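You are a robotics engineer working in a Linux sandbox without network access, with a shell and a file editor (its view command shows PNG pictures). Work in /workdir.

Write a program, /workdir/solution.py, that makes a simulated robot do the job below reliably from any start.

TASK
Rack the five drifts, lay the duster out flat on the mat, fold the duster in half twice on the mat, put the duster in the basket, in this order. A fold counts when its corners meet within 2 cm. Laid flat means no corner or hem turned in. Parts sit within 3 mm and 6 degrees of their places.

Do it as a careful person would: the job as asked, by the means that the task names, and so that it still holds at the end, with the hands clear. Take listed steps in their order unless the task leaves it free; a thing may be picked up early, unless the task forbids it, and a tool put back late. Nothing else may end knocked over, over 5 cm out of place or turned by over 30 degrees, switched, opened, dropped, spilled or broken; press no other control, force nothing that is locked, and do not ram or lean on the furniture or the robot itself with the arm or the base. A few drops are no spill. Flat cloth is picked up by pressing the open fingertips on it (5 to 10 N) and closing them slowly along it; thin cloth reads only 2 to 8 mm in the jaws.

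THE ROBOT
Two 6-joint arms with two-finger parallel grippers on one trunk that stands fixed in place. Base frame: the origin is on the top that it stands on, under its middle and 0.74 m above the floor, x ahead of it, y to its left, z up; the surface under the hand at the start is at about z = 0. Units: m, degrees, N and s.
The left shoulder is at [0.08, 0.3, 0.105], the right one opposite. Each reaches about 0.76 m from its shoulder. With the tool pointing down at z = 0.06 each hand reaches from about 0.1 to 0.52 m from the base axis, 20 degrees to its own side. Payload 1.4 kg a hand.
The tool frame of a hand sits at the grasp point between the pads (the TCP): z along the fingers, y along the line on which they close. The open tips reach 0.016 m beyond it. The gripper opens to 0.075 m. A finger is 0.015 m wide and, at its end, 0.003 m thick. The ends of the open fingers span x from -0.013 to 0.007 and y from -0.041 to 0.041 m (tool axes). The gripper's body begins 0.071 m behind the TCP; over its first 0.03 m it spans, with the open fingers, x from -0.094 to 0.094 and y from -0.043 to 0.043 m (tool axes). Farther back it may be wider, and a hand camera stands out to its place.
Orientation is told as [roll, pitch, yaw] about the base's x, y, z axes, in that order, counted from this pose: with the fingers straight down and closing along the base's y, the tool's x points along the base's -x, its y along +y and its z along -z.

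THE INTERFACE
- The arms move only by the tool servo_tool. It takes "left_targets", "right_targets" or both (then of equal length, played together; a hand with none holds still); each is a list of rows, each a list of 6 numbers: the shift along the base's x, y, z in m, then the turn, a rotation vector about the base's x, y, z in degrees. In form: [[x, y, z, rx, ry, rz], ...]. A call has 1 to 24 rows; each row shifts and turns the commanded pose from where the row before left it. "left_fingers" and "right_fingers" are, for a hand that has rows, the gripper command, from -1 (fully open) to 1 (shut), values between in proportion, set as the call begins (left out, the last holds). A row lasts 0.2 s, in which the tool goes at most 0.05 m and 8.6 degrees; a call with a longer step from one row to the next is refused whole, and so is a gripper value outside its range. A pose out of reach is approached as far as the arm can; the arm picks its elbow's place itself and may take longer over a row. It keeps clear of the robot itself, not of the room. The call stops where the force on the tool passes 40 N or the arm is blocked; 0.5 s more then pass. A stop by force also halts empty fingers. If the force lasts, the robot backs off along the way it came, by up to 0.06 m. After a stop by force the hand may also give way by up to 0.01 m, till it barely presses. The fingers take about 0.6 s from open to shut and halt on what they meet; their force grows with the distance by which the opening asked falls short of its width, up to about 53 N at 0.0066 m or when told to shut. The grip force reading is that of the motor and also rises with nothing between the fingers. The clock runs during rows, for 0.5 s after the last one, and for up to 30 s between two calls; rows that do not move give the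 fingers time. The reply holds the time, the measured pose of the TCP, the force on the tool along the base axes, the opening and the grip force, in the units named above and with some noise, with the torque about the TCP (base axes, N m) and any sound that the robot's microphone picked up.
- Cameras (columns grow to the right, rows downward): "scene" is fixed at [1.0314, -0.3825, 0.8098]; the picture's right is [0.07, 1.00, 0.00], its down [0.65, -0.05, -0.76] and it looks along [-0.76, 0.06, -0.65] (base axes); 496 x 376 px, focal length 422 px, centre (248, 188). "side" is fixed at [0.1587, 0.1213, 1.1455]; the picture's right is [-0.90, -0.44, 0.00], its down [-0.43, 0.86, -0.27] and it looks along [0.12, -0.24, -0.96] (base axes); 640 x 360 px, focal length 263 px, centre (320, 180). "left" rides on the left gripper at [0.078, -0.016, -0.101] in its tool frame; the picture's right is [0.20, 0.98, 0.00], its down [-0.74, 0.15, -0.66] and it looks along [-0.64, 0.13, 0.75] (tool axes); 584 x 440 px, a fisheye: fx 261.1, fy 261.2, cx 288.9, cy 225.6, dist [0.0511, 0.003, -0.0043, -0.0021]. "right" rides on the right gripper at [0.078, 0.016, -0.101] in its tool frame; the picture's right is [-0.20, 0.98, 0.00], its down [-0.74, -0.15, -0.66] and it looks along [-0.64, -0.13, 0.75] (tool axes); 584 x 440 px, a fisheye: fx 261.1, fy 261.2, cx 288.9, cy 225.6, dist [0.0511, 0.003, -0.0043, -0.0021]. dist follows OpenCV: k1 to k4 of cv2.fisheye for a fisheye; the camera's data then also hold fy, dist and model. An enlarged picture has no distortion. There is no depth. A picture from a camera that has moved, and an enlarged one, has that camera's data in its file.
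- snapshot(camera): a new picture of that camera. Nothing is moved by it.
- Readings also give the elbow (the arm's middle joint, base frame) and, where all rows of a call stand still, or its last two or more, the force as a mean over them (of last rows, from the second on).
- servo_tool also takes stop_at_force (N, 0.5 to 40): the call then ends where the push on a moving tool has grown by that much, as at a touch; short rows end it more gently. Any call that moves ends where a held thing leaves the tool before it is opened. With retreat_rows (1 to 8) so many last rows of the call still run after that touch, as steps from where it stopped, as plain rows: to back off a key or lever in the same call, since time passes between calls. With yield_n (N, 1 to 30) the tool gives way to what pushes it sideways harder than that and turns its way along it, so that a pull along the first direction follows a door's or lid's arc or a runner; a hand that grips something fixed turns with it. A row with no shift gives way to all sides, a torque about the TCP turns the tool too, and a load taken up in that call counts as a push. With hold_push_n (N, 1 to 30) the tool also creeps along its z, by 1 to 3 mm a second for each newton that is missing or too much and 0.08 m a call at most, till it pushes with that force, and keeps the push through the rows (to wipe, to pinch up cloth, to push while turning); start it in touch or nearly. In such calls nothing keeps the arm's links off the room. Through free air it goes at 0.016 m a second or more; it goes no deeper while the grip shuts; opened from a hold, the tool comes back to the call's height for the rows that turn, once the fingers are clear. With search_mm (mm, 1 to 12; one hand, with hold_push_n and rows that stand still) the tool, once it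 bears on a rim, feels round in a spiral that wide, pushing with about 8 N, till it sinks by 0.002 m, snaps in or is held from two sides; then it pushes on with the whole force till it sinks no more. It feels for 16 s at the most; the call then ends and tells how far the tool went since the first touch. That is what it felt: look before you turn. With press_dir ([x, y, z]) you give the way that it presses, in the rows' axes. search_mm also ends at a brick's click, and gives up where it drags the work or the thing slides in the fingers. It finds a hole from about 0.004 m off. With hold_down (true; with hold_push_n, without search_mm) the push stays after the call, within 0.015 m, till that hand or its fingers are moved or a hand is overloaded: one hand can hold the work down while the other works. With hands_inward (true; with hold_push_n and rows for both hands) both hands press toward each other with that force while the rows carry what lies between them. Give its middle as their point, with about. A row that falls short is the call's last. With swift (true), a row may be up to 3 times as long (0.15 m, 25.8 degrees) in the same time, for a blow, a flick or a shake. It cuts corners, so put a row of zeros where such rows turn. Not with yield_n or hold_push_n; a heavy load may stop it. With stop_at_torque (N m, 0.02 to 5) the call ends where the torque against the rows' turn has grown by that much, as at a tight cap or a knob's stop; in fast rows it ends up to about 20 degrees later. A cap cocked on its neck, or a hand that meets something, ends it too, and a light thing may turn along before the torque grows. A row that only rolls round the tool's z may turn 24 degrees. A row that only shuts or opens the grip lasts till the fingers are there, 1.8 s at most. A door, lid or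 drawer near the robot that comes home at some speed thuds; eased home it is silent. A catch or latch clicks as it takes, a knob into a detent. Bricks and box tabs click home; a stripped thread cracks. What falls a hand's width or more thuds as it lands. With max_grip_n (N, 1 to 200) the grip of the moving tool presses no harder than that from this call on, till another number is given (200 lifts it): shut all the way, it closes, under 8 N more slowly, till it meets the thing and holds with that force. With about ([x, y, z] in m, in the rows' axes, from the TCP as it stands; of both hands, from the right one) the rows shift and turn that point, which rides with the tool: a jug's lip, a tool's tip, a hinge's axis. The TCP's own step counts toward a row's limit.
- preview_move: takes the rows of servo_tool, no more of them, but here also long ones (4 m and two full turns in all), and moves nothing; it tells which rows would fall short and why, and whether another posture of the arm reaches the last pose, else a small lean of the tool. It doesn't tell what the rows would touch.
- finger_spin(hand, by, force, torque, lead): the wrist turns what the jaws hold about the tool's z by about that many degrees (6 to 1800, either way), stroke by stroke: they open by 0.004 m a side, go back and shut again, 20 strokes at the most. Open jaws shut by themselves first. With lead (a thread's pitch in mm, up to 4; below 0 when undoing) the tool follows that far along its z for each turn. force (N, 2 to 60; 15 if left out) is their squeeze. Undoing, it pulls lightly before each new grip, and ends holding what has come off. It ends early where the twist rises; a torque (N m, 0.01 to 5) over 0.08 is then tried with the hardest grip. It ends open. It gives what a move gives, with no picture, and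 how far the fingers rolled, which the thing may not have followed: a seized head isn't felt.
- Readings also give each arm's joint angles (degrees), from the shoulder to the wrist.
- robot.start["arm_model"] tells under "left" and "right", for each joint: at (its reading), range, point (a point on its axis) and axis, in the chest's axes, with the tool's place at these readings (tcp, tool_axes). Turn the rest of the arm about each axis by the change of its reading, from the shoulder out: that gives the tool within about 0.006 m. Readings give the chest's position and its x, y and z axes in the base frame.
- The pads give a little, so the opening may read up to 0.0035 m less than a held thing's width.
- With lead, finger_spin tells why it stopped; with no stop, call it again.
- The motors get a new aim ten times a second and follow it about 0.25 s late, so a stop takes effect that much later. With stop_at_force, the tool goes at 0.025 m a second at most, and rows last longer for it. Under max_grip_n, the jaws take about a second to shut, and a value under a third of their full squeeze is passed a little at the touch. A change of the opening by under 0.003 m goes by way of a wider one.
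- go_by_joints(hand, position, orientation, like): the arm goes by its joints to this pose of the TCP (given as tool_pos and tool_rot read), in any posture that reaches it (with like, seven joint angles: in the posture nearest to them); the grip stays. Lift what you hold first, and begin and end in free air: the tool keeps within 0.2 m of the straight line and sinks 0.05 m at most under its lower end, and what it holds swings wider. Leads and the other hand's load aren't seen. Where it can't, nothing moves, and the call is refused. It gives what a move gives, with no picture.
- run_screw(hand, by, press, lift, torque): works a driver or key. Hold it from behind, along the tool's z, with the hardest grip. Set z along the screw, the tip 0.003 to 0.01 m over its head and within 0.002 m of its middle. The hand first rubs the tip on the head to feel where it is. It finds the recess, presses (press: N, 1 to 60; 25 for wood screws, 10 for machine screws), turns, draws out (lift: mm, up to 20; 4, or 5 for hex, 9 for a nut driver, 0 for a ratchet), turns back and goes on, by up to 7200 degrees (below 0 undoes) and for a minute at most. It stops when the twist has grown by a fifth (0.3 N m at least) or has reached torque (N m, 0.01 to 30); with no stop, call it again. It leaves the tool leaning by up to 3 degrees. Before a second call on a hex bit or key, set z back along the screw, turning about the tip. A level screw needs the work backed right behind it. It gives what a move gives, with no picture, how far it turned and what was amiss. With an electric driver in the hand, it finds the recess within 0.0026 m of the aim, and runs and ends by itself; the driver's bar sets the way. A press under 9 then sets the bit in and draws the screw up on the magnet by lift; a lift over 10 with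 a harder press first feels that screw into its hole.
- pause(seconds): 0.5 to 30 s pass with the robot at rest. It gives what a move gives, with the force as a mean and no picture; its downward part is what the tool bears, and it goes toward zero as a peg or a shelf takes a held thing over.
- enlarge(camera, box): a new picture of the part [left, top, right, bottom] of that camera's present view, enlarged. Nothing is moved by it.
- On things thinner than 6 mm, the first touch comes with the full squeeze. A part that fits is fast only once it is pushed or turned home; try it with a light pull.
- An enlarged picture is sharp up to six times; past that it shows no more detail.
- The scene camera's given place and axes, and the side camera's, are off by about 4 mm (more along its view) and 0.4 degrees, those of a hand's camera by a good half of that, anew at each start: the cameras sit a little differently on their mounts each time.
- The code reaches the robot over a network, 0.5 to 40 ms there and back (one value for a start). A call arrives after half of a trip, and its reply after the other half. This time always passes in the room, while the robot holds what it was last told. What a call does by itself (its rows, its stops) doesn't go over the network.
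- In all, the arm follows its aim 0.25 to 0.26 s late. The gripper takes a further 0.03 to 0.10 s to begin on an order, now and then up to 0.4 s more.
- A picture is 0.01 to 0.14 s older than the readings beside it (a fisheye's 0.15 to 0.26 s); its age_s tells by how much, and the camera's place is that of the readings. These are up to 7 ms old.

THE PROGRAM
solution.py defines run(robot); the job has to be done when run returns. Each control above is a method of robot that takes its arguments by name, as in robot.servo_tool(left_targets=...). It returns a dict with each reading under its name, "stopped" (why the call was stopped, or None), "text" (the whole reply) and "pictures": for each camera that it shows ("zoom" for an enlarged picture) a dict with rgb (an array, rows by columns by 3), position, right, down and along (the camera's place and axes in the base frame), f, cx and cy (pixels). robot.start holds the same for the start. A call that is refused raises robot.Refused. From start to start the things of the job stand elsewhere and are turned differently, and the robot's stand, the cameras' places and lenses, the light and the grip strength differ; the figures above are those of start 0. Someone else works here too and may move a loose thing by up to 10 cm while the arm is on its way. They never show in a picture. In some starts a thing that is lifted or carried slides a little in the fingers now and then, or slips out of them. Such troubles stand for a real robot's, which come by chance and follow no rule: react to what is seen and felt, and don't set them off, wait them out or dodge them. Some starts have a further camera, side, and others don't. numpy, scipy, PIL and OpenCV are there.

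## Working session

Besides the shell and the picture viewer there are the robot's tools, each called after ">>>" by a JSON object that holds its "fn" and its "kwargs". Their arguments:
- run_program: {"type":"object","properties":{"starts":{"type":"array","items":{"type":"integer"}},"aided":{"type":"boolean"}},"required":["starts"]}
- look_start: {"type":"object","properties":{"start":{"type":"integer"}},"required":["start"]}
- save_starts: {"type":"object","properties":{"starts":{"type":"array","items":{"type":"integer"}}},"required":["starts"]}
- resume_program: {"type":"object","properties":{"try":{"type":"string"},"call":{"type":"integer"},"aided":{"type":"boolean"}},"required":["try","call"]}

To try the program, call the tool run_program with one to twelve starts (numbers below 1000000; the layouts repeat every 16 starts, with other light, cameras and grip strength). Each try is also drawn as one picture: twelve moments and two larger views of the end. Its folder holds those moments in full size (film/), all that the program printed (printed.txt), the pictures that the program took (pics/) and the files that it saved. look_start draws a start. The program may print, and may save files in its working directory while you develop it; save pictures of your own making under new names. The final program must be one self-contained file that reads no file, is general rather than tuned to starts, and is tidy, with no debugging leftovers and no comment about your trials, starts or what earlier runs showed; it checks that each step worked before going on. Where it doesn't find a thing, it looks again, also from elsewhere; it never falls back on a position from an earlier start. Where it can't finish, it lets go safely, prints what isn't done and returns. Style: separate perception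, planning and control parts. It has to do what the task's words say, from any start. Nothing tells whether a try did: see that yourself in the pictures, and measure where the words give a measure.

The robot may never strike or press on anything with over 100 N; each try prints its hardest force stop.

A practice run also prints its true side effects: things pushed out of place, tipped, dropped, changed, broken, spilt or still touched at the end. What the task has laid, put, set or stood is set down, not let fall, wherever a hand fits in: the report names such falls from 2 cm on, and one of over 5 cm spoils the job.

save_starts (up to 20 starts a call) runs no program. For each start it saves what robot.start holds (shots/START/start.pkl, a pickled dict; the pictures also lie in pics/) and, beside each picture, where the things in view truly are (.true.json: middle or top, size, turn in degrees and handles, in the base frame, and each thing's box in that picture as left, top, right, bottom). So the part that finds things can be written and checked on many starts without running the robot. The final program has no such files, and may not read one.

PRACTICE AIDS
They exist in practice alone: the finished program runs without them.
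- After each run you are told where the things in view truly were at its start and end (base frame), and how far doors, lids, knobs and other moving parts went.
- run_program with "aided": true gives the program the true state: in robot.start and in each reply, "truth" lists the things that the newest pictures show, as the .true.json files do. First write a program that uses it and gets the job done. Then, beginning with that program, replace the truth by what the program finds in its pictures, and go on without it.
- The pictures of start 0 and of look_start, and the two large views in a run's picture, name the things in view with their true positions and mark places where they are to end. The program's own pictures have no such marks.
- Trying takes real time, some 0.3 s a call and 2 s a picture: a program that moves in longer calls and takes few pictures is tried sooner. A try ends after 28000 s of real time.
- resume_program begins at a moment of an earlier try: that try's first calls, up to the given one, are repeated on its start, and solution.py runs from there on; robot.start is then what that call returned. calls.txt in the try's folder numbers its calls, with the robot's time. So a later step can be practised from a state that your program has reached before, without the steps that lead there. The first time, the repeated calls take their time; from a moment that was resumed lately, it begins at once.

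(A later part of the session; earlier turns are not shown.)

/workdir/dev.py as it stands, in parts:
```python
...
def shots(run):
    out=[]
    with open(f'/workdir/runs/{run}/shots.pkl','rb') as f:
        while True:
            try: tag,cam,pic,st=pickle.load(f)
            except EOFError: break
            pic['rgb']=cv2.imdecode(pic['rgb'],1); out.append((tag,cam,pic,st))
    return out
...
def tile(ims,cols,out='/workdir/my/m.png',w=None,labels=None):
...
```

```bash
cd /workdir; ls; ls src exp runs; cat src/10_geometry.py
```

```text
dev.py
exp
mont.py
my
pics
runs
shots
solution.py
src
start0
exp:
e1.py
e2.py
e3.py
e4.py
e5.py
e6.py
lib0.py

runs:
002_start0
003_start0
004_start0
004_start1
004_start14
004_start5
005_start14
006_start14
007_start14
008_start0
008_start1
008_start10
008_start7
009_start1
009_start11
009_start3
009_start6

src:
10_geometry.py
20_views.py
30_mat.py
"""Racks five bearing drifts, lays a duster flat, folds it twice and puts it in a basket.

The parts of this file, in order: geometry, perception, planning, control and the job itself.
Lengths are in metres and angles in degrees; places are in the robot's base frame.
"""
import itertools
from dataclasses import dataclass

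import cv2
import numpy as np
from scipy import ndimage
from scipy.optimize import least_squares
from scipy.spatial.transform import Rotation

# ======================================================================================
# Geometry
# ======================================================================================

LEFT, RIGHT = HANDS = ("left", "right")
UP = np.array([0.0, 0.0, 1.0])
FINGERS_DOWN = np.diag([-1.0, 1.0, -1.0])

FOOT = {LEFT: np.array([0.06, 0.3]), RIGHT: np.array([0.06, -0.3])}
MIRROR = {LEFT: -1.0, RIGHT: 1.0}
SHOULDER_OUT, SHOULDER_UP = 0.02, 0.105
UPPER_ARM, FOREARM, WRIST_LINK = 0.264, 0.2523, 0.074
FOREARM_CRANK = np.radians(13.77)
WRIST_IN_TOOL = np.array([-0.044, 0.0, -0.1663])
JOINT_LOW = np.array([-148.0, -88.0, 20.0, -88.0, 2.0, -118.0])
JOINT_HIGH = np.array([173.0, 118.0, 175.0, 88.0, 178.0, 118.0])
JAW_SPAN = 0.075
TIP = np.array([-0.002, 0.0, 0.016])


def unit(v):
    v = np.asarray(v, float)
    return v / np.maximum(np.linalg.norm(v, axis=-1, keepdims=True), 1e-12)


def length(v):
    return np.linalg.norm(v, axis=-1)


def at_height(xy, z):
    """The point or points xy, put at height z."""
    xy = np.asarray(xy, float)[..., :2]
    return np.concatenate([xy, np.full(xy.shape[:-1] + (1,), z)], axis=-1)


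def bearing(v):
    return np.degrees(np.arctan2(np.asarray(v)[..., 1], np.asarray(v)[..., 0]))


def heading(angle):
    return np.stack([np.cos(np.radians(angle)), np.sin(np.radians(angle))], axis=-1)


def across(v):
    """The level vector or vectors v, turned a quarter turn to the left."""
    return np.stack([-v[..., 1], v[..., 0]], axis=-1)


def wrap(angle, period=360.0):
    return (angle + period / 2) % period - period / 2


def turn(rotvec):
    return Rotation.from_rotvec(rotvec, degrees=True).as_matrix()


def turn_between(start, end):
    return Rotation.from_matrix(end @ start.T).as_rotvec(degrees=True)


def leaning(lean, towards):
    """The turn that swings downward fingers by `lean` towards the bearing `towards`."""
    return turn(lean * at_height(-across(heading(towards)), 0.0))


def attitude(yaw, lean=0.0):
    """Tool axes with a level closing line, the fingers leaning towards the bearing `yaw`."""
    return leaning(lean, yaw) @ turn(yaw * UP) @ FINGERS_DOWN


def arm_bearing(hand, point):
    return bearing(np.asarray(point)[:2] - FOOT[hand])


@dataclass
class Frame:
    """A place and a turn on the table."""
    centre: np.ndarray
    yaw: float

    def to_base(self, local):
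        local = np.asarray(local, float)
        axis = heading(self.yaw)
        return self.centre + local[..., :1] * axis + local[..., 1:2] * across(axis)

    def to_local(self, points):
        axis = heading(self.yaw)
        return (np.asarray(points)[..., :2] - self.centre) @ np.stack([axis, across(axis)], axis=1)

    def corners(self, size):
        """The corners of a rectangle of this size, anticlockwise."""
        return self.to_base(np.array([[-1, -1], [1, -1], [1, 1], [-1, 1]]) * np.asarray(size) / 2)


def joint_angles(hand, position, axes):
    """The six joint angles for a tool pose, or None if the arm is too short for it."""
    wrist = position + axes @ WRIST_IN_TOOL
    out = at_height(unit(wrist[:2] - FOOT[hand]), 0.0)
    fingers = axes[:, 2]
    pitch = np.arctan2(fingers @ out, fingers[2]) % (2 * np.pi)
    side = np.arcsin(np.clip(fingers[:2] @ across(out), -1, 1))
    r = length(wrist[:2] - FOOT[hand]) - SHOULDER_OUT - WRIST_LINK * np.sin(pitch)
    h = wrist[2] - SHOULDER_UP - WRIST_LINK * np.cos(pitch)
    cos_bend = (r * r + h * h - UPPER_ARM ** 2 - FOREARM ** 2) / (2 * UPPER_ARM * FOREARM)
    if abs(cos_bend) >= 1:
        return None
    bend = np.arccos(cos_bend)
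    shoulder = np.arctan2(r, h) - np.arctan2(FOREARM * np.sin(bend), UPPER_ARM + FOREARM * cos_bend)
    elbow = bend + FOREARM_CRANK
    unrolled = np.cos(pitch) * out - np.sin(pitch) * UP
    roll = np.arctan2(-unrolled @ axes[:, 1], unrolled @ axes[:, 0])
    sign = MIRROR[hand]
    return np.degrees([sign * np.arctan2(out[1], out[0]), shoulder, elbow, pitch - shoulder - elbow,
                       np.pi / 2 - sign * side, sign * roll])


def arm_shape(hand, angles):
    """For six joint angles: the shoulder, elbow and two wrist points, the TCP and the tool axes."""
    sign = MIRROR[hand]
    out = at_height(heading(sign * angles[0]), 0.0)
    _, shoulder, elbow, nod, side, roll = np.radians(angles)
    pitch, side = shoulder + elbow + nod, sign * (np.pi / 2 - side)
    points = [at_height(FOOT[hand], SHOULDER_UP) + SHOULDER_OUT * out]
    for link, slope in ((UPPER_ARM, shoulder), (FOREARM, shoulder + elbow - FOREARM_CRANK), (WRIST_LINK, pitch)):
        points.append(points[-1] + link * (np.sin(slope) * out + np.cos(slope) * UP))
    z = np.cos(side) * unit(points[3] - points[2]) + np.sin(side) * at_height(across(out), 0.0)
    unrolled = np.cos(pitch) * out - np.sin(pitch) * UP
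    x = np.cos(roll) * unrolled + np.sin(sign * roll) * np.cross(z, unrolled)
    axes = np.stack([x, np.cross(z, x), z], axis=1)
    return points, points[3] - axes @ WRIST_IN_TOOL, axes


def joint_room(hand, position, axes):
    """How far the joint nearest to its end is from it; below zero for a pose out of reach."""
    angles = joint_angles(hand, position, axes)
    return -99.0 if angles is None else min((angles - JOINT_LOW).min(), (JOINT_HIGH - angles).min())
```

```bash
cd /workdir; cat src/20_views.py src/30_mat.py dev.py
```

```text
# ======================================================================================
# Perception: pictures
# ======================================================================================


def box_points(xs, ys, zs):
    return np.array(list(itertools.product(xs, ys, zs)), float)


def hand_parts(opening):
    """Corner points of the gripper's convex parts, in tool axes."""
    finger = np.vstack([box_points((-0.008, 0.004), (0.0, 0.003), (0.017,)),
                        box_points((-0.085, 0.012), (0.0, 0.025), (-0.064,))]) + [0, opening / 2, 0]
    return [finger, finger * [1, -1, 1],
            box_points((-0.094, 0.002), (-0.066, 0.066), (-0.066, -0.1)),
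            box_points((-0.078, -0.01), (-0.034, 0.034), (-0.1, -0.2))]


@dataclass
class Chart:
    """A grid of square cells on the table: rows grow with x, columns with y."""
    low: np.ndarray
    high: np.ndarray
    cell: float

    def places(self):
        xs, ys = (np.arange(self.low[i], self.high[i], self.cell) for i in (0, 1))
        return np.stack(np.meshgrid(xs, ys, indexing="ij"), axis=-1)

    def place(self, pixels):
        return self.low + np.asarray(pixels, float)[..., ::-1] * self.cell

    def pixel(self, places):
        return ((np.asarray(places)[..., :2] - self.low) / self.cell)[..., ::-1]


def read_at(image, pixels):
    """The values of an image at pixels [..., (column, row)]; zero outside it."""
    shape = pixels.shape[:-1]
    grid = np.ascontiguousarray(pixels, np.float32).reshape(shape[0] if shape else 1, -1, 2)
    return cv2.remap(image.astype(np.float32), grid, None, cv2.INTER_LINEAR).reshape(shape + image.shape[2:])


class View:
    """A picture with its camera's geometry."""

    def __init__(self, picture):
        self.rgb = np.asarray(picture["rgb"], np.float32)
        self.position = np.array(picture["position"], float)
        axes = np.stack([picture["right"], picture["down"], picture["along"]], axis=1)
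        self.axes = Rotation.from_matrix(axes).as_matrix()
        self.focal = np.array([picture["f"], picture.get("fy", picture["f"])])
        self.centre = np.array([picture["cx"], picture["cy"]]) - 0.5
        self.fisheye = picture.get("model") == "fisheye"
        self.clear = np.ones(self.rgb.shape[:2], np.uint8)
        self.off_axis = np.linspace(0.0, 1.5, 1501)
        if self.fisheye:
            self.radii = self.off_axis * np.polyval([*picture["dist"][::-1], 1.0], self.off_axis ** 2)
            rows, columns = np.indices(self.clear.shape)
            self.clear[np.hypot(columns - self.centre[0], rows - self.centre[1]) > 1.1 * self.focal[0]] = 0
        else:
            self.radii = np.tan(self.off_axis)

    def project(self, points):
        local = (np.asarray(points) - self.position) @ self.axes
        radius = np.interp(np.arctan2(length(local[..., :2]), local[..., 2]), self.off_axis, self.radii)
        return self.centre + self.focal * unit(local[..., :2]) * np.asarray(radius)[..., None]

    def rays(self, pixels):
        flat = (np.asarray(pixels, float) - self.centre) / self.focal
        angle = np.asarray(np.interp(length(flat), self.radii, self.off_axis))[..., None]
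        return np.concatenate([unit(flat) * np.sin(angle), np.cos(angle)], axis=-1) @ self.axes.T

    def on_level(self, pixels, z):
        """Where the rays through these pixels meet the level z."""
        return meet_level(self.position, self.rays(pixels), z)

    def look_up(self, points):
        """The colours at these points, and whether the picture shows them."""
        pixels = self.project(points)
        return read_at(self.rgb, pixels), read_at(self.clear, pixels) > 0.99

    def hide(self, parts, margin=4):
        """Marks what these convex bodies, each given by its corner points, cover in the picture."""
        share = np.linspace(0, 1, 5)[:, None, None, None]
        for corners in parts:
            points = (share * corners[:, None] + (1 - share) * corners[None]).reshape(-1, 3)
            points = points[unit(points - self.position) @ self.axes[:, 2] > 0.1]
            if len(points) > 2:
                hull = cv2.convexHull(self.project(points).round().astype(np.int32))
                cv2.fillConvexPoly(self.clear, hull, 0)
                cv2.polylines(self.clear, [hull], True, 0, 2 * margin)

    def correct(self, error):
        """Moves the camera by an error of its pose."""
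        self.position, self.axes = error.apply(self.position), error.rotation @ self.axes


def meet_level(origin, rays, z):
    return origin[:2] + rays[..., :2] * ((z - origin[2]) / np.minimum(rays[..., 2:], -1e-3))


@dataclass
class PoseError:
    """The rigid motion that takes a pose as it is read to where it truly is."""
    rotation: np.ndarray
    shift: np.ndarray

    @classmethod
    def about(cls, pivot, shift, rotvec):
        rotation = turn(rotvec)
        return cls(rotation, pivot + shift - rotation @ pivot)

    def apply(self, points):
        return points @ self.rotation.T + self.shift


def greenness(rgb):
    return (rgb[..., 1] - rgb[..., 0]) / (rgb[..., 1] + rgb[..., 0] + 8.0)


def yellowness(rgb):
    return (rgb[..., 0] - rgb[..., 2]) / (rgb[..., 0] + rgb[..., 2] + 8.0)


def arm_parts(hand, position, axes, opening):
    """Corner points of convex bodies that cover an arm with its hand, in the base frame."""
    cube = box_points((-1, 1), (-1, 1), (-1, 1))
    parts = [position + corners @ axes.T for corners in hand_parts(opening)]
    angles = joint_angles(hand, position, axes)
    if angles is not None:
        joints = [at_height(FOOT[hand], 0.035)] + arm_shape(hand, angles)[0]
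        cube = cube @ turn(MIRROR[hand] * angles[0] * UP).T
        parts += [np.vstack([a + 0.036 * cube, b + 0.036 * cube]) for a, b in zip(joints, joints[1:])]
    return parts


def peak_offsets(scores, offsets):
    """For each row of scores, the offset of its peak (between samples) and the peak's height."""
    best = np.clip(scores.argmax(axis=1), 1, scores.shape[1] - 2)
    before, top, after = (scores[np.arange(len(scores)), best + i] for i in (-1, 0, 1))
    between = np.clip(0.5 * (after - before) / np.maximum(2 * top - before - after, 1e-9), -1, 1)
    return offsets[best] + between * (offsets[1] - offsets[0]), top


# ======================================================================================
# Perception: the mat, to which all pictures are tied
# ======================================================================================

MAT_SIZE = np.array([0.414, 0.444])
MAT_TOP = 0.003


def rectangle_rim(frame, size, count=24):
    """Points along a rectangle's sides, and the outward normals there."""
    corners = frame.corners(size)
    sides = np.roll(corners, -1, axis=0) - corners
    share = np.linspace(0.04, 0.96, count)[None, :, None]
    return (corners[:, None] + share * sides[:, None]).reshape(-1, 2), np.repeat(-across(unit(sides)), count, axis=0)


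def is_table(rgb):
    return greenness(rgb) > 0.1


def is_grey(rgb):
    return (np.abs(greenness(rgb)) < 0.07) & (np.abs(yellowness(rgb)) < 0.16)


def mat_edge_pixels(view, mat, search):
    """Finds the mat's edge within `search` of where it is expected: pixels, rim points, normals."""
    points, normals = rectangle_rim(mat, MAT_SIZE)
    facing = np.einsum("ij,ij->i", view.position[:2] - points, normals) > 0
    points = np.column_stack([points, np.where(facing, 0.0, MAT_TOP)])
    offsets = np.arange(-search - 0.008, search + 0.008, 0.001)
    normals3 = at_height(normals, 0.0)
    rgb, shown = view.look_up(points[:, None] + offsets[None, :, None] * normals3[:, None])
    fits = np.roll(is_grey(rgb) & shown, 6, axis=1) & np.roll(is_table(rgb) & shown, -6, axis=1)
    fits[:, :6] = fits[:, -6:] = False
    rise = ndimage.gaussian_filter1d(rgb[..., 1] - rgb[..., 0], 1.5, axis=1, order=1)
    offset, strength = peak_offsets(np.where(fits, rise, 0.0), offsets)
    good = strength > 1.0
    return view.project(points + offset[:, None] * normals3)[good], points[good], normals[good]


def mat_gaps(origin, rays, points, normals):
    """How far outside the mat's sides these rays meet the table."""
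    hits = meet_level(origin, rays, points[:, 2:])
    return np.einsum("ij,ij->i", hits - points[:, :2], normals)


def find_mat(view):
    """The mat's frame as this picture shows it, or None."""
    chart = Chart(np.array([-0.15, -0.85]), np.array([0.65, 0.45]), 0.005)
    rgb, shown = view.look_up(at_height(chart.places(), MAT_TOP))
    table = (is_table(rgb) & shown).astype(np.float32)
    if table.sum() < 200:
        return None
    dark = (is_grey(rgb) & shown & (rgb[..., 1] < np.median(rgb[table > 0][:, 1]))).astype(np.float32)
    window = Chart(np.full(2, -0.33), np.full(2, 0.3325), chart.cell).places()
    best, mat = 0.0, None
    for yaw in range(-90, 90, 5):
        outside = (np.abs(Frame(np.zeros(2), yaw).to_local(window)) - MAT_SIZE / 2).max(axis=-1)
        inner, outer = ((np.abs(outside - middle) < 0.012).astype(np.float32) for middle in (-0.012, 0.012))
        score = cv2.filter2D(dark - table, -1, inner / inner.sum() - outer / outer.sum(), borderType=cv2.BORDER_CONSTANT)
        _, top, _, pixel = cv2.minMaxLoc(score)
        if top > best:
            best, mat = top, Frame(chart.place(pixel), float(yaw))
    if best < 0.7:
        return None
    for search in (0.025, 0.008):
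        pixels, points, normals = mat_edge_pixels(view, mat, search)
        if len(pixels) < 20:
            return None
        gaps = mat_gaps(view.position, view.rays(pixels), points, normals)
        slopes = np.column_stack([normals, np.einsum("ij,ij->i", across(points[:, :2] - mat.centre), normals),
                                  np.ones(len(gaps))])
        fit = least_squares(lambda x: np.append(slopes @ x - gaps, x[3]), np.zeros(4), loss="soft_l1", f_scale=0.002).x
        mat = Frame(mat.centre + fit[:2], mat.yaw + np.degrees(fit[2]))
    return mat


def tie_to_mat(view, mat, pivot, shift_doubt, turn_doubt):
    """Corrects a view's pose by the mat's edges. Returns the error found, or None without edges enough."""
    position, axes = view.position, view.axes
    doubt = np.repeat([shift_doubt, turn_doubt], 3)
    x = np.zeros(6)
    for search, scale in ((0.05, 4.0), (0.015, 1.5), (0.005, 1.0)):
        pixels, points, normals = mat_edge_pixels(view, mat, search)
        view.position, view.axes = position, axes
        if len(pixels) < 10:
            return None
        rays = view.rays(pixels)
        tangent = unit(view.project(points + at_height(0.001 * across(normals), 0.0)) - view.project(points))
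        step = view.project(points + at_height(0.001 * normals, 0.0)) - view.project(points)
        weight = np.minimum(np.abs(np.einsum("ij,ij->i", step, across(tangent))), 1.0) * 2000

        def misfit(x):
            error = PoseError.about(pivot, *(x * doubt).reshape(2, 3))
            gaps = weight * mat_gaps(error.apply(position), rays @ error.rotation.T, points, normals)
            return np.append(np.sign(gaps) * scale * np.sqrt(np.log1p((gaps / scale) ** 2)), x)

        x = least_squares(misfit, x, method="lm", max_nfev=150).x
        error = PoseError.about(pivot, *(x * doubt).reshape(2, 3))
        view.correct(error)
    return error

"""offline helpers"""
import glob,pickle,sys,json,time
for _f in sorted(glob.glob('/workdir/src/*.py')): exec(compile(open(_f).read(),_f,'exec'))
np.set_printoptions(suppress=True,linewidth=200,precision=4)
def shots(run):
    out=[]
    with open(f'/workdir/runs/{run}/shots.pkl','rb') as f:
        while True:
            try: tag,cam,pic,st=pickle.load(f)
            except EOFError: break
            pic['rgb']=cv2.imdecode(pic['rgb'],1); out.append((tag,cam,pic,st))
    return out
def pose_of(st,h): return np.array(st[h+'_tool_pos']),Rotation.from_euler('xyz',st[h+'_tool_rot'],degrees=True).as_matrix()@FINGERS_DOWN
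def view_of(pic,st):
    v=View(pic)
    for h in HANDS: v.hide(arm_parts(h,*pose_of(st,h),st[h+'_grip_width']))
    return v
def tile(ims,cols,out='/workdir/my/m.png',w=None,labels=None):
    ims=[np.ascontiguousarray(np.clip(i,0,255).astype(np.uint8)) for i in ims]
    ims=[np.dstack([i]*3) if i.ndim==2 else i for i in ims]
    if w: ims=[cv2.resize(i,(w,i.shape[0]*w//i.shape[1]),interpolation=cv2.INTER_AREA) for i in ims]
    if labels:
        for i,l in zip(ims,labels): cv2.putText(i,str(l),(2,11),0,0.4,(0,0,0),2); cv2.putText(i,str(l),(2,11),0,0.4,(255,255,255),1)
    H=max(i.shape[0] for i in ims);W=max(i.shape[1] for i in ims)
    ims=[np.pad(i,((0,H-i.shape[0]),(0,W-i.shape[1]),(0,0))) for i in ims]
    while len(ims)%cols: ims.append(ims[0]*0)
    cv2.imwrite(out,np.vstack([np.hstack(ims[i:i+cols]) for i in range(0,len(ims),cols)])[:,:,::-1])
def true(st,name): return next(t for t in st['truth'] if t['name'].startswith(name))
```

```bash
cd /workdir; cat exp/lib0.py exp/e6.py; cat /tmp/t2.py
```

```text
import numpy as np, time, pickle, cv2, json
from scipy.spatial.transform import Rotation as Rot
DOWN=np.diag([-1.,1.,-1.])
def rot_of(rpy): return Rot.from_euler('xyz',rpy,degrees=True).as_matrix()@DOWN
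def rv(v): return Rot.from_rotvec(v,degrees=True).as_matrix()
def unit(v):
    v=np.asarray(v,float); return v/np.linalg.norm(v)
FOOT={'left':np.array([0.06,0.3]),'right':np.array([0.06,-0.3])}
def ik(hand,p,R):
    W=np.asarray(p)+R@np.array([-0.044,0,-0.1663])
    d=W[:2]-FOOT[hand]; az=np.arctan2(d[1],d[0])
    e=np.array([np.cos(az),np.sin(az),0]); n=np.array([-e[1],e[0],0]); z=R[:,2]
    pitch=np.arctan2(z@e,z[2])%(2*np.pi)
    side=np.arcsin(np.clip(z@n,-1,1))
    r=np.hypot(*d)-0.02-0.074*np.sin(pitch); h=W[2]-0.105-0.074*np.cos(pitch)
    L=np.hypot(r,h); a,b=0.264,0.2523
    if L>a+b-1e-4 or L<0.05: return None
    bend=np.arccos((L*L-a*a-b*b)/(2*a*b))
    q2=np.arctan2(r,h)-np.arctan2(b*np.sin(bend),a+b*np.cos(bend))
    q3=bend+np.radians(13.77); q4=pitch-q2-q3
    a5=-np.cos(pitch)*e+np.sin(pitch)*np.array([0,0,1.])
    q6=np.arctan2(np.cross(-a5,R[:,0])@z,-a5@R[:,0])
    s=1 if hand=='right' else -1
    return np.degrees([s*az,q2,q3,q4,np.pi/2-s*side,s*q6])
LO=np.array([-148,-88,2,-88,2,-118.]);HI=np.array([173,118,175,88,178,118.])
def margin(hand,p,R):
    q=ik(hand,p,R)
    return -99 if q is None else min((q-LO).min(),(HI-q).min())
def proj(c,p):
    d=np.array(p)-c['position']
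    return np.stack([c['cx']+c['f']*(d@c['right'])/(d@c['along']),c['cy']+c['f']*(d@c['down'])/(d@c['along'])],-1)
def ori(yaw,lean=0,lean_az=None):
    """yaw about z, then the fingers are leant by `lean` towards azimuth lean_az"""
    if lean_az is None: lean_az=yaw
    a=np.radians(lean_az)
    return rv(lean*np.array([np.sin(a),-np.cos(a),0]))@rv([0,0,yaw])@DOWN
def azim(hand,p):
    d=np.asarray(p)[:2]-FOOT[hand]; return np.degrees(np.arctan2(d[1],d[0]))
class Bot:
    def __init__(s,robot):
        s.r=robot; s.st=dict(robot.start); s.cams={}; s.cmd={h:s.pose(h) for h in ('left','right') if h+'_tool_pos' in s.st}; s.log=[]; s.t0=time.time()
        if len(s.cmd)<2: s.call('pause',seconds=0.5); s.cmd={h:s.pose(h) for h in ('left','right')}
        for c in ('scene','side'):
            if c in robot.start.get('pictures',{}): s.cams[c]=robot.start['pictures'][c]
            else: s.cams[c]=s.call('snapshot',camera=c)['pictures'][c]
    def call(s,name,**k):
        r=getattr(s.r,name)(**k); s.st.update(r); s.log.append((name,k,{a:v for a,v in r.items() if a!='pictures'},time.time()-s.t0)); pickle.dump(s.log,open('log.pkl','wb'))
        if r.get('stopped'): print('  stopped:',r['stopped'])
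        for l in r['text'].split('\n'):
            if not l.startswith(('left_','right_','time_s','chest','taken','left joints','right joints','stops so','stopped in')) and 'times;' not in l: print('  txt:',l)
        return r
    def pose(s,h): return np.array(s.st[h+'_tool_pos']),rot_of(s.st[h+'_tool_rot'])
    def show(s,h,tag=''):
        print(tag,h,'t',s.st['time_s'],'real',round(time.time()-s.t0),s.st[h+'_tool_pos'],s.st[h+'_tool_rot'],'F',s.st[h+'_wrist_force'],'w',s.st[h+'_grip_width'],s.st[h+'_grasp_force'])
    def move(s,goals,step=0.04,turn=8,hold=0,**k):
        """goals: hand -> list of (p,R), equal lengths"""
        rows={h:[] for h in goals}; cur={h:s.cmd[h] for h in goals}
        for i in range(len(next(iter(goals.values())))):
            d={}
            for h in goals:
                p,R=goals[h][i]
                p=cur[h][0] if p is None else np.asarray(p,float); R=cur[h][1] if R is None else R
                d[h]=np.r_[p-cur[h][0],Rot.from_matrix(R@cur[h][1].T).as_rotvec(degrees=True)]; cur[h]=(p,R)
            n=max(1,int(np.ceil(max(max(np.linalg.norm(v[:3])/step,np.linalg.norm(v[3:])/turn) for v in d.values()))))
            for h in goals: rows[h]+=[(d[h]/n).tolist()]*n
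        for h in goals: rows[h]+=[[0]*6]*hold
        N=len(rows[h])
        for i in range(0,N,24):
            r=s.call('servo_tool',**{h+'_targets':rows[h][i:i+24] for h in goals},**k)
            if r['stopped'] or 'out of reach' in r['text']:
                cur={h:s.pose(h) for h in goals}; break
        s.cmd.update(cur)
        return r
    def go(s,h,p=None,R=None,**k): return s.move({h:[(p,R)]},**k)
    def grip(s,h,v,n=1,**k): return s.call('servo_tool',**{h+'_targets':[[0]*6]*n,h+'_fingers':v},**k)
    def zoom(s,cam,p,r):
        c=s.cams[cam]; u=proj(c,p); hh=c['f']*r/np.linalg.norm(np.array(p)-c['position'])
        H,W=c['rgb'].shape[:2]; ww=hh*W/H
        return s.call('enlarge',camera=cam,box=[max(0,int(u[0]-ww)),max(0,int(u[1]-hh)),min(W,int(u[0]+ww)),min(H,int(u[1]+hh))])['pictures']['zoom']
    def snap(s,cam): return s.call('snapshot',camera=cam)['pictures'][cam]
    def truth(s,name):
        for t in s.st.get('truth',[]):
            if t['name'].startswith(name): return t
def fing(w): return float(np.clip(1-2*w/0.075,-1,1))

def cloth(b,tag=''):
    t=b.truth('duster'); print(tag,'cloth',t['own_corners'],t['lies_open'],t['top_z']); return np.array(t['own_corners'])
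LO[2]=22
def leanrot(l,az):
    a=np.radians(az); return rv(l*np.array([np.sin(a),-np.cos(a),0]))
def reach(h,p,R,spare=6):
    az=azim(h,p)
    for l in range(0,121,1):
        Rl=leanrot(l,az)@R
        if margin(h,p,Rl)>=spare: return Rl
    print('UNREACHABLE',h,p); return None
def slerp(A,B,t): return Rot.from_rotvec(t*Rot.from_matrix(B@A.T).as_rotvec()).as_matrix()@A
def travel(b,goals,**k):
    """like move, but leans the hand outward where needed"""
    out={h:[] for h in goals}; cur={h:b.cmd[h] for h in goals}
    for i in range(len(next(iter(goals.values())))):
        g={}
        for h in goals:
            p,R=goals[h][i]; p=cur[h][0] if p is None else np.array(p,float)
            g[h]=(p,reach(h,p,cur[h][1] if R is None else R))
        n=max(1,int(np.ceil(max(max(np.linalg.norm(g[h][0]-cur[h][0])/k.get('step',0.04),np.degrees(Rot.from_matrix(g[h][1]@cur[h][1].T).magnitude())/7) for h in goals))))
        for h in goals:
            for j in range(1,n+1):
                p=cur[h][0]+(g[h][0]-cur[h][0])*j/n
                out[h].append((p,reach(h,p,slerp(cur[h][1],g[h][1],j/n),4.5)))
            cur[h]=g[h]
    k['step']=k.get('step',0.04)*1.01
    return b.move(out,**k)
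def pinch_ori(h,p,close_az,maxlean=35):
    """closing line as near close_az as reach allows"""
    best=None; az=azim(h,p)
    for yaw in np.arange(az-95,az+96,5):
        dev=abs((yaw+90-close_az+90)%180-90)
        for l in range(0,maxlean+1,5):
            R=ori(yaw,l)
            if margin(h,[p[0],p[1],0.035],R)>3:
                c=dev+0.5*l+0.1*abs(yaw-az)
                if best is None or c<best[0]: best=(c,R,yaw,l)
                break
    return best[1]
def P(xy,z): return np.array([xy[0],xy[1],z])

def sync(b,hs=('left','right')):
    for h in hs:
        p,R=b.pose(h); d=b.cmd[h][0]-p; w=Rot.from_matrix(b.cmd[h][1]@R.T).as_rotvec(degrees=True)
        b.cmd[h]=(p+np.clip(d,-0.005,0.005),rv(np.clip(w,-2,2))@R)
def pinch(b,spots,w=0.045,hover=0.07,push=7,lift=0.05,pic=False,mg=200,n=6):
    """spots: hand->(xy,R)"""
    travel(b,{h:[(P(xy,hover),R)] for h,(xy,R) in spots.items()},**{h+'_fingers':fing(w) for h in spots})
    travel(b,{h:[(P(xy,0.036),R)] for h,(xy,R) in spots.items()},step=0.02)
    b.call('servo_tool',**{h+'_targets':[list((P(xy,0.015)-b.pose(h)[0])/4)+[0,0,0]]*4 for h,(xy,R) in spots.items()})
    b.call('servo_tool',**{h+'_targets':[[0]*6]*5 for h in spots},hold_push_n=push)
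    for h in spots:
        b.show(h,'down')
        if pic: b.call('enlarge',camera=h,box=[170,60,410,300])
    b.call('servo_tool',**{h+'_targets':[[0]*6]*n for h in spots},**{h+'_fingers':1 for h in spots},hold_push_n=push,max_grip_n=mg)
    b.call('servo_tool',**{h+'_targets':[[0,0,lift/3,0,0,0]]*3 for h in spots},max_grip_n=200)
    for h in spots:
        b.cmd[h]=(b.pose(h)[0]+[0,0,0.004],b.cmd[h][1]); b.show(h,'lifted')
        if pic: b.call('enlarge',camera=h,box=[170,60,410,300])
    return all(b.st[h+'_grip_width']>0.0004 for h in spots)
def fk(hand,q):
    s=1 if hand=='right' else -1
    az,q2,q3,q4,q5,q6=np.radians(q); az*=s
    e=np.array([np.cos(az),np.sin(az),0]); n=np.array([-e[1],e[0],0]); up=np.array([0,0,1.])
    d=lambda a: np.sin(a)*e+np.cos(a)*up
    pitch=q2+q3+q4; side=s*(np.pi/2-q5)
    W=P(FOOT[hand],0.105)+0.02*e+0.264*d(q2)+0.2523*d(q2+q3-np.radians(13.77))+0.074*d(pitch)
    z=np.cos(side)*d(pitch)+np.sin(side)*n
    x0=np.cos(pitch)*e-np.sin(pitch)*up
    x=np.cos(s*q6)*x0+np.sin(s*q6)*np.cross(z,x0)
    R=np.stack([x,np.cross(z,x),z],1)
    return W-R@np.array([-0.044,0,-0.1663]),R
def run(robot):
    import traceback
    try: main(robot)
    except Exception as e: print('CRASH',repr(e)[:200],[(f.name,f.lineno) for f in traceback.extract_tb(e.__traceback__)])
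def keep(b,cam,pic,tag=''):
    """store a picture with the readings"""
    pic=dict(pic); pic['rgb']=cv2.imencode('.png',pic['rgb'])[1]
    with open('shots.pkl','ab') as f: pickle.dump((tag,cam,pic,{k:v for k,v in b.st.items() if k not in('pictures','text','arm_model')}),f)
def joints_to(b,h,q,**k):
    q0=ik(h,*b.cmd[h]); q=np.array(q,float); n=int(np.abs(q-q0).max()/6)+1
    return b.move({h:[fk(h,q0+(q-q0)*i/n) for i in range(1,n+1)]},step=0.049,turn=8.5,**k)
L,Rr='left','right'
def main(robot):
    b=Bot(robot); my=b.truth('mat')['top'][1]; rng=np.random.default_rng(1)
    def shot(h,tag): keep(b,h,b.snap(h),tag)
    p0=b.pose(Rr)[0]
    travel(b,{Rr:[(P(p0,0.16),ori(azim(Rr,p0)*0.5,10))]})
    joints_to(b,Rr,[-47,-40,112,81,74,105],hold=2); shot(Rr,'park')
    joints_to(b,L,[43,0,70,65,57,58],hold=2); shot(L,'park')
    for cam in ('scene','side'):
        keep(b,cam,b.zoom(cam,[0.22,my,0],0.27),'mat'); keep(b,cam,b.zoom(cam,[0.3,my-0.36,0.02],0.19),'drifts'); keep(b,cam,b.zoom(cam,[0.22,my-0.34,0.01],0.09),'rack')
    for i in range(7):
        p=[rng.uniform(0.2,0.4),rng.uniform(-0.17,-0.03),rng.uniform(0.13,0.2)]; az=azim(L,p)
        travel(b,{L:[(p,ori(az+rng.uniform(-70,70)))]},hold=2); shot(L,'rand')
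    travel(b,{L:[([0.3,0.15,0.2],ori(-30))]})
    joints_to(b,Rr,[-20,-10,100,80,90,0])
    for i in range(9):
        p=[rng.uniform(0.24,0.4),my+rng.uniform(-0.15,0.15),rng.uniform(0.12,0.17)]; az=azim(Rr,p)
        travel(b,{Rr:[(p,ori(az+rng.uniform(-80,80)))]},hold=2); shot(Rr,'rand')
    for p,yaw,l in (([0.23,my-0.36,0.14],-55,5),([0.22,my-0.34,0.09],-60,22),([0.2,my-0.33,0.085],-20,0),([0.33,my-0.42,0.13],-55,22),([0.3,my-0.3,0.14],-30,5),([0.22,my-0.42,0.13],-65,15)):
        travel(b,{Rr:[(p,ori(yaw,l))]},hold=2); shot(Rr,'rack')
        keep(b,Rr,b.call('enlarge',camera=Rr,box=[160,0,420,260])['pictures']['zoom'],'rackzoom')
from dev import *
def jac(h,q):
    _,p,R=arm_shape(h,q); J=[]
    for i in range(6):
        _,p1,R1=arm_shape(h,q+0.01*np.eye(6)[i]); J.append(np.r_[p1-p,turn_between(R,R1)]*100)
    return np.array(J).T
for s in (1,3,6,11):
    S=shots(f'009_start{s}'); mat=Frame(np.array(true(S[0][3],'mat')['top'][:2]),0.)
    for h in HANDS:
        D=[]; prev=None
        for tag,cam,pic,st in S:
            if cam!=h or tag not in('park','rand','rack'): continue
            v=view_of(pic,st); p,R=pose_of(st,h); q=joint_angles(h,p,R); pos,ax=v.position,v.axes
            sg=np.zeros(6) if prev is None else np.clip((q-prev)/2,-1,1); prev=q
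            e=tie_to_mat(v,mat,p,0.008,3.)
            if e is None: continue
            px,pts,nr=mat_edge_pixels(v,mat,0.002)
            tangent = unit(v.project(pts + at_height(0.001 * across(nr), 0.0)) - v.project(pts)); step = v.project(pts + at_height(0.001 * nr, 0.0)) - v.project(pts)
            w=np.abs(np.einsum("ij,ij->i", step, across(tangent)))*1000/0.3
            v.position,v.axes=pos,ax; rays=v.rays(px)
            x0=np.r_[e.apply(p)-p,turn_between(np.eye(3),e.rotation)]
            def g(x):
                E=PoseError.about(p,x[:3],x[3:]); return w*mat_gaps(E.apply(pos),rays@E.rotation.T,pts,nr)
            g0=g(x0); ok=np.abs(g0)<3; H=np.array([(g(x0+1e-5*np.eye(6)[i])-g0)/1e-5 for i in range(6)]).T[ok]
            z=H@x0-g0[ok]; J=jac(h,q); P_,_,_=arm_shape(h,q)
            r=lambda a: length(a[:2]-FOOT[h]); com=0.5*(P_[3]+p)
            M=np.block([[R,np.zeros((3,3))],[np.zeros((3,3)),R]])
            G=np.column_stack([J[:,1]*(r(com)-0.02),J[:,2]*(r(com)-0.02-0.264*np.sin(np.radians(q[1]))),J[:,3]*np.sin(np.radians(q[1:4].sum()))])
            D.append((H,z,J,M,G,sg,x0,np.std(g0[ok])))
        for name,use_b in (('no backlash',0),('backlash',1)):
          def nll(ls,ret=False):
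            sig=np.exp(ls); prior=np.r_[[2]*6,[0.002]*3,[0.25]*3,[4,4,1.5],[0.7*use_b+1e-4]*6,[0.015]*3]
            A=np.diag(1/prior**2); bb=np.zeros(len(prior)); c=0
            for H,z,J,M,G,sg,x0,_ in D:
                Q,Rr=np.linalg.qr(H); zz=Q.T@z; B=Rr@np.column_stack([J,M,G,J*sg,np.eye(6)[:,:3]]); N=np.eye(6)+Rr@J@np.diag(sig**2)@J.T@Rr.T; Ni=np.linalg.inv(N)
                A+=B.T@Ni@B; bb+=B.T@Ni@zz; c+=zz@Ni@zz+np.linalg.slogdet(N)[1]
            x=np.linalg.solve(A,bb)
            return x if ret else c-bb@x+np.linalg.slogdet(A)[1]+np.log(prior**2).sum()
          from scipy.optimize import minimize
          r=minimize(nll,np.log([0.3]*6),bounds=[(-3.5,1)]*6); x=nll(r.x,True)
          print(s,h[0],use_b,round(r.fun),'noise',np.exp(r.x).round(2),'off',x[:6].round(1),'sag',x[12:15].round(1),'bl',x[15:21].round(2) if use_b else "", (x[21:]*1000).round(1))
```

```bash
cd /workdir; python3 - <<'E'
from dev import *
ims=[];lab=[]
for s in (1,3,6,11):
    S=shots(f'009_start{s}')
    for tag,cam,pic,st in S:
        if tag=='rack' and cam in('scene','side'): ims.append(pic['rgb']); lab.append(f'{s} {cam}')
    z=[p for t,c,p,st in S if t=='rackzoom']
    ims.append(z[0]['rgb']); lab.append('hand')
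tile(ims,3,w=480,labels=lab)
E
```

```text
(no output)
```

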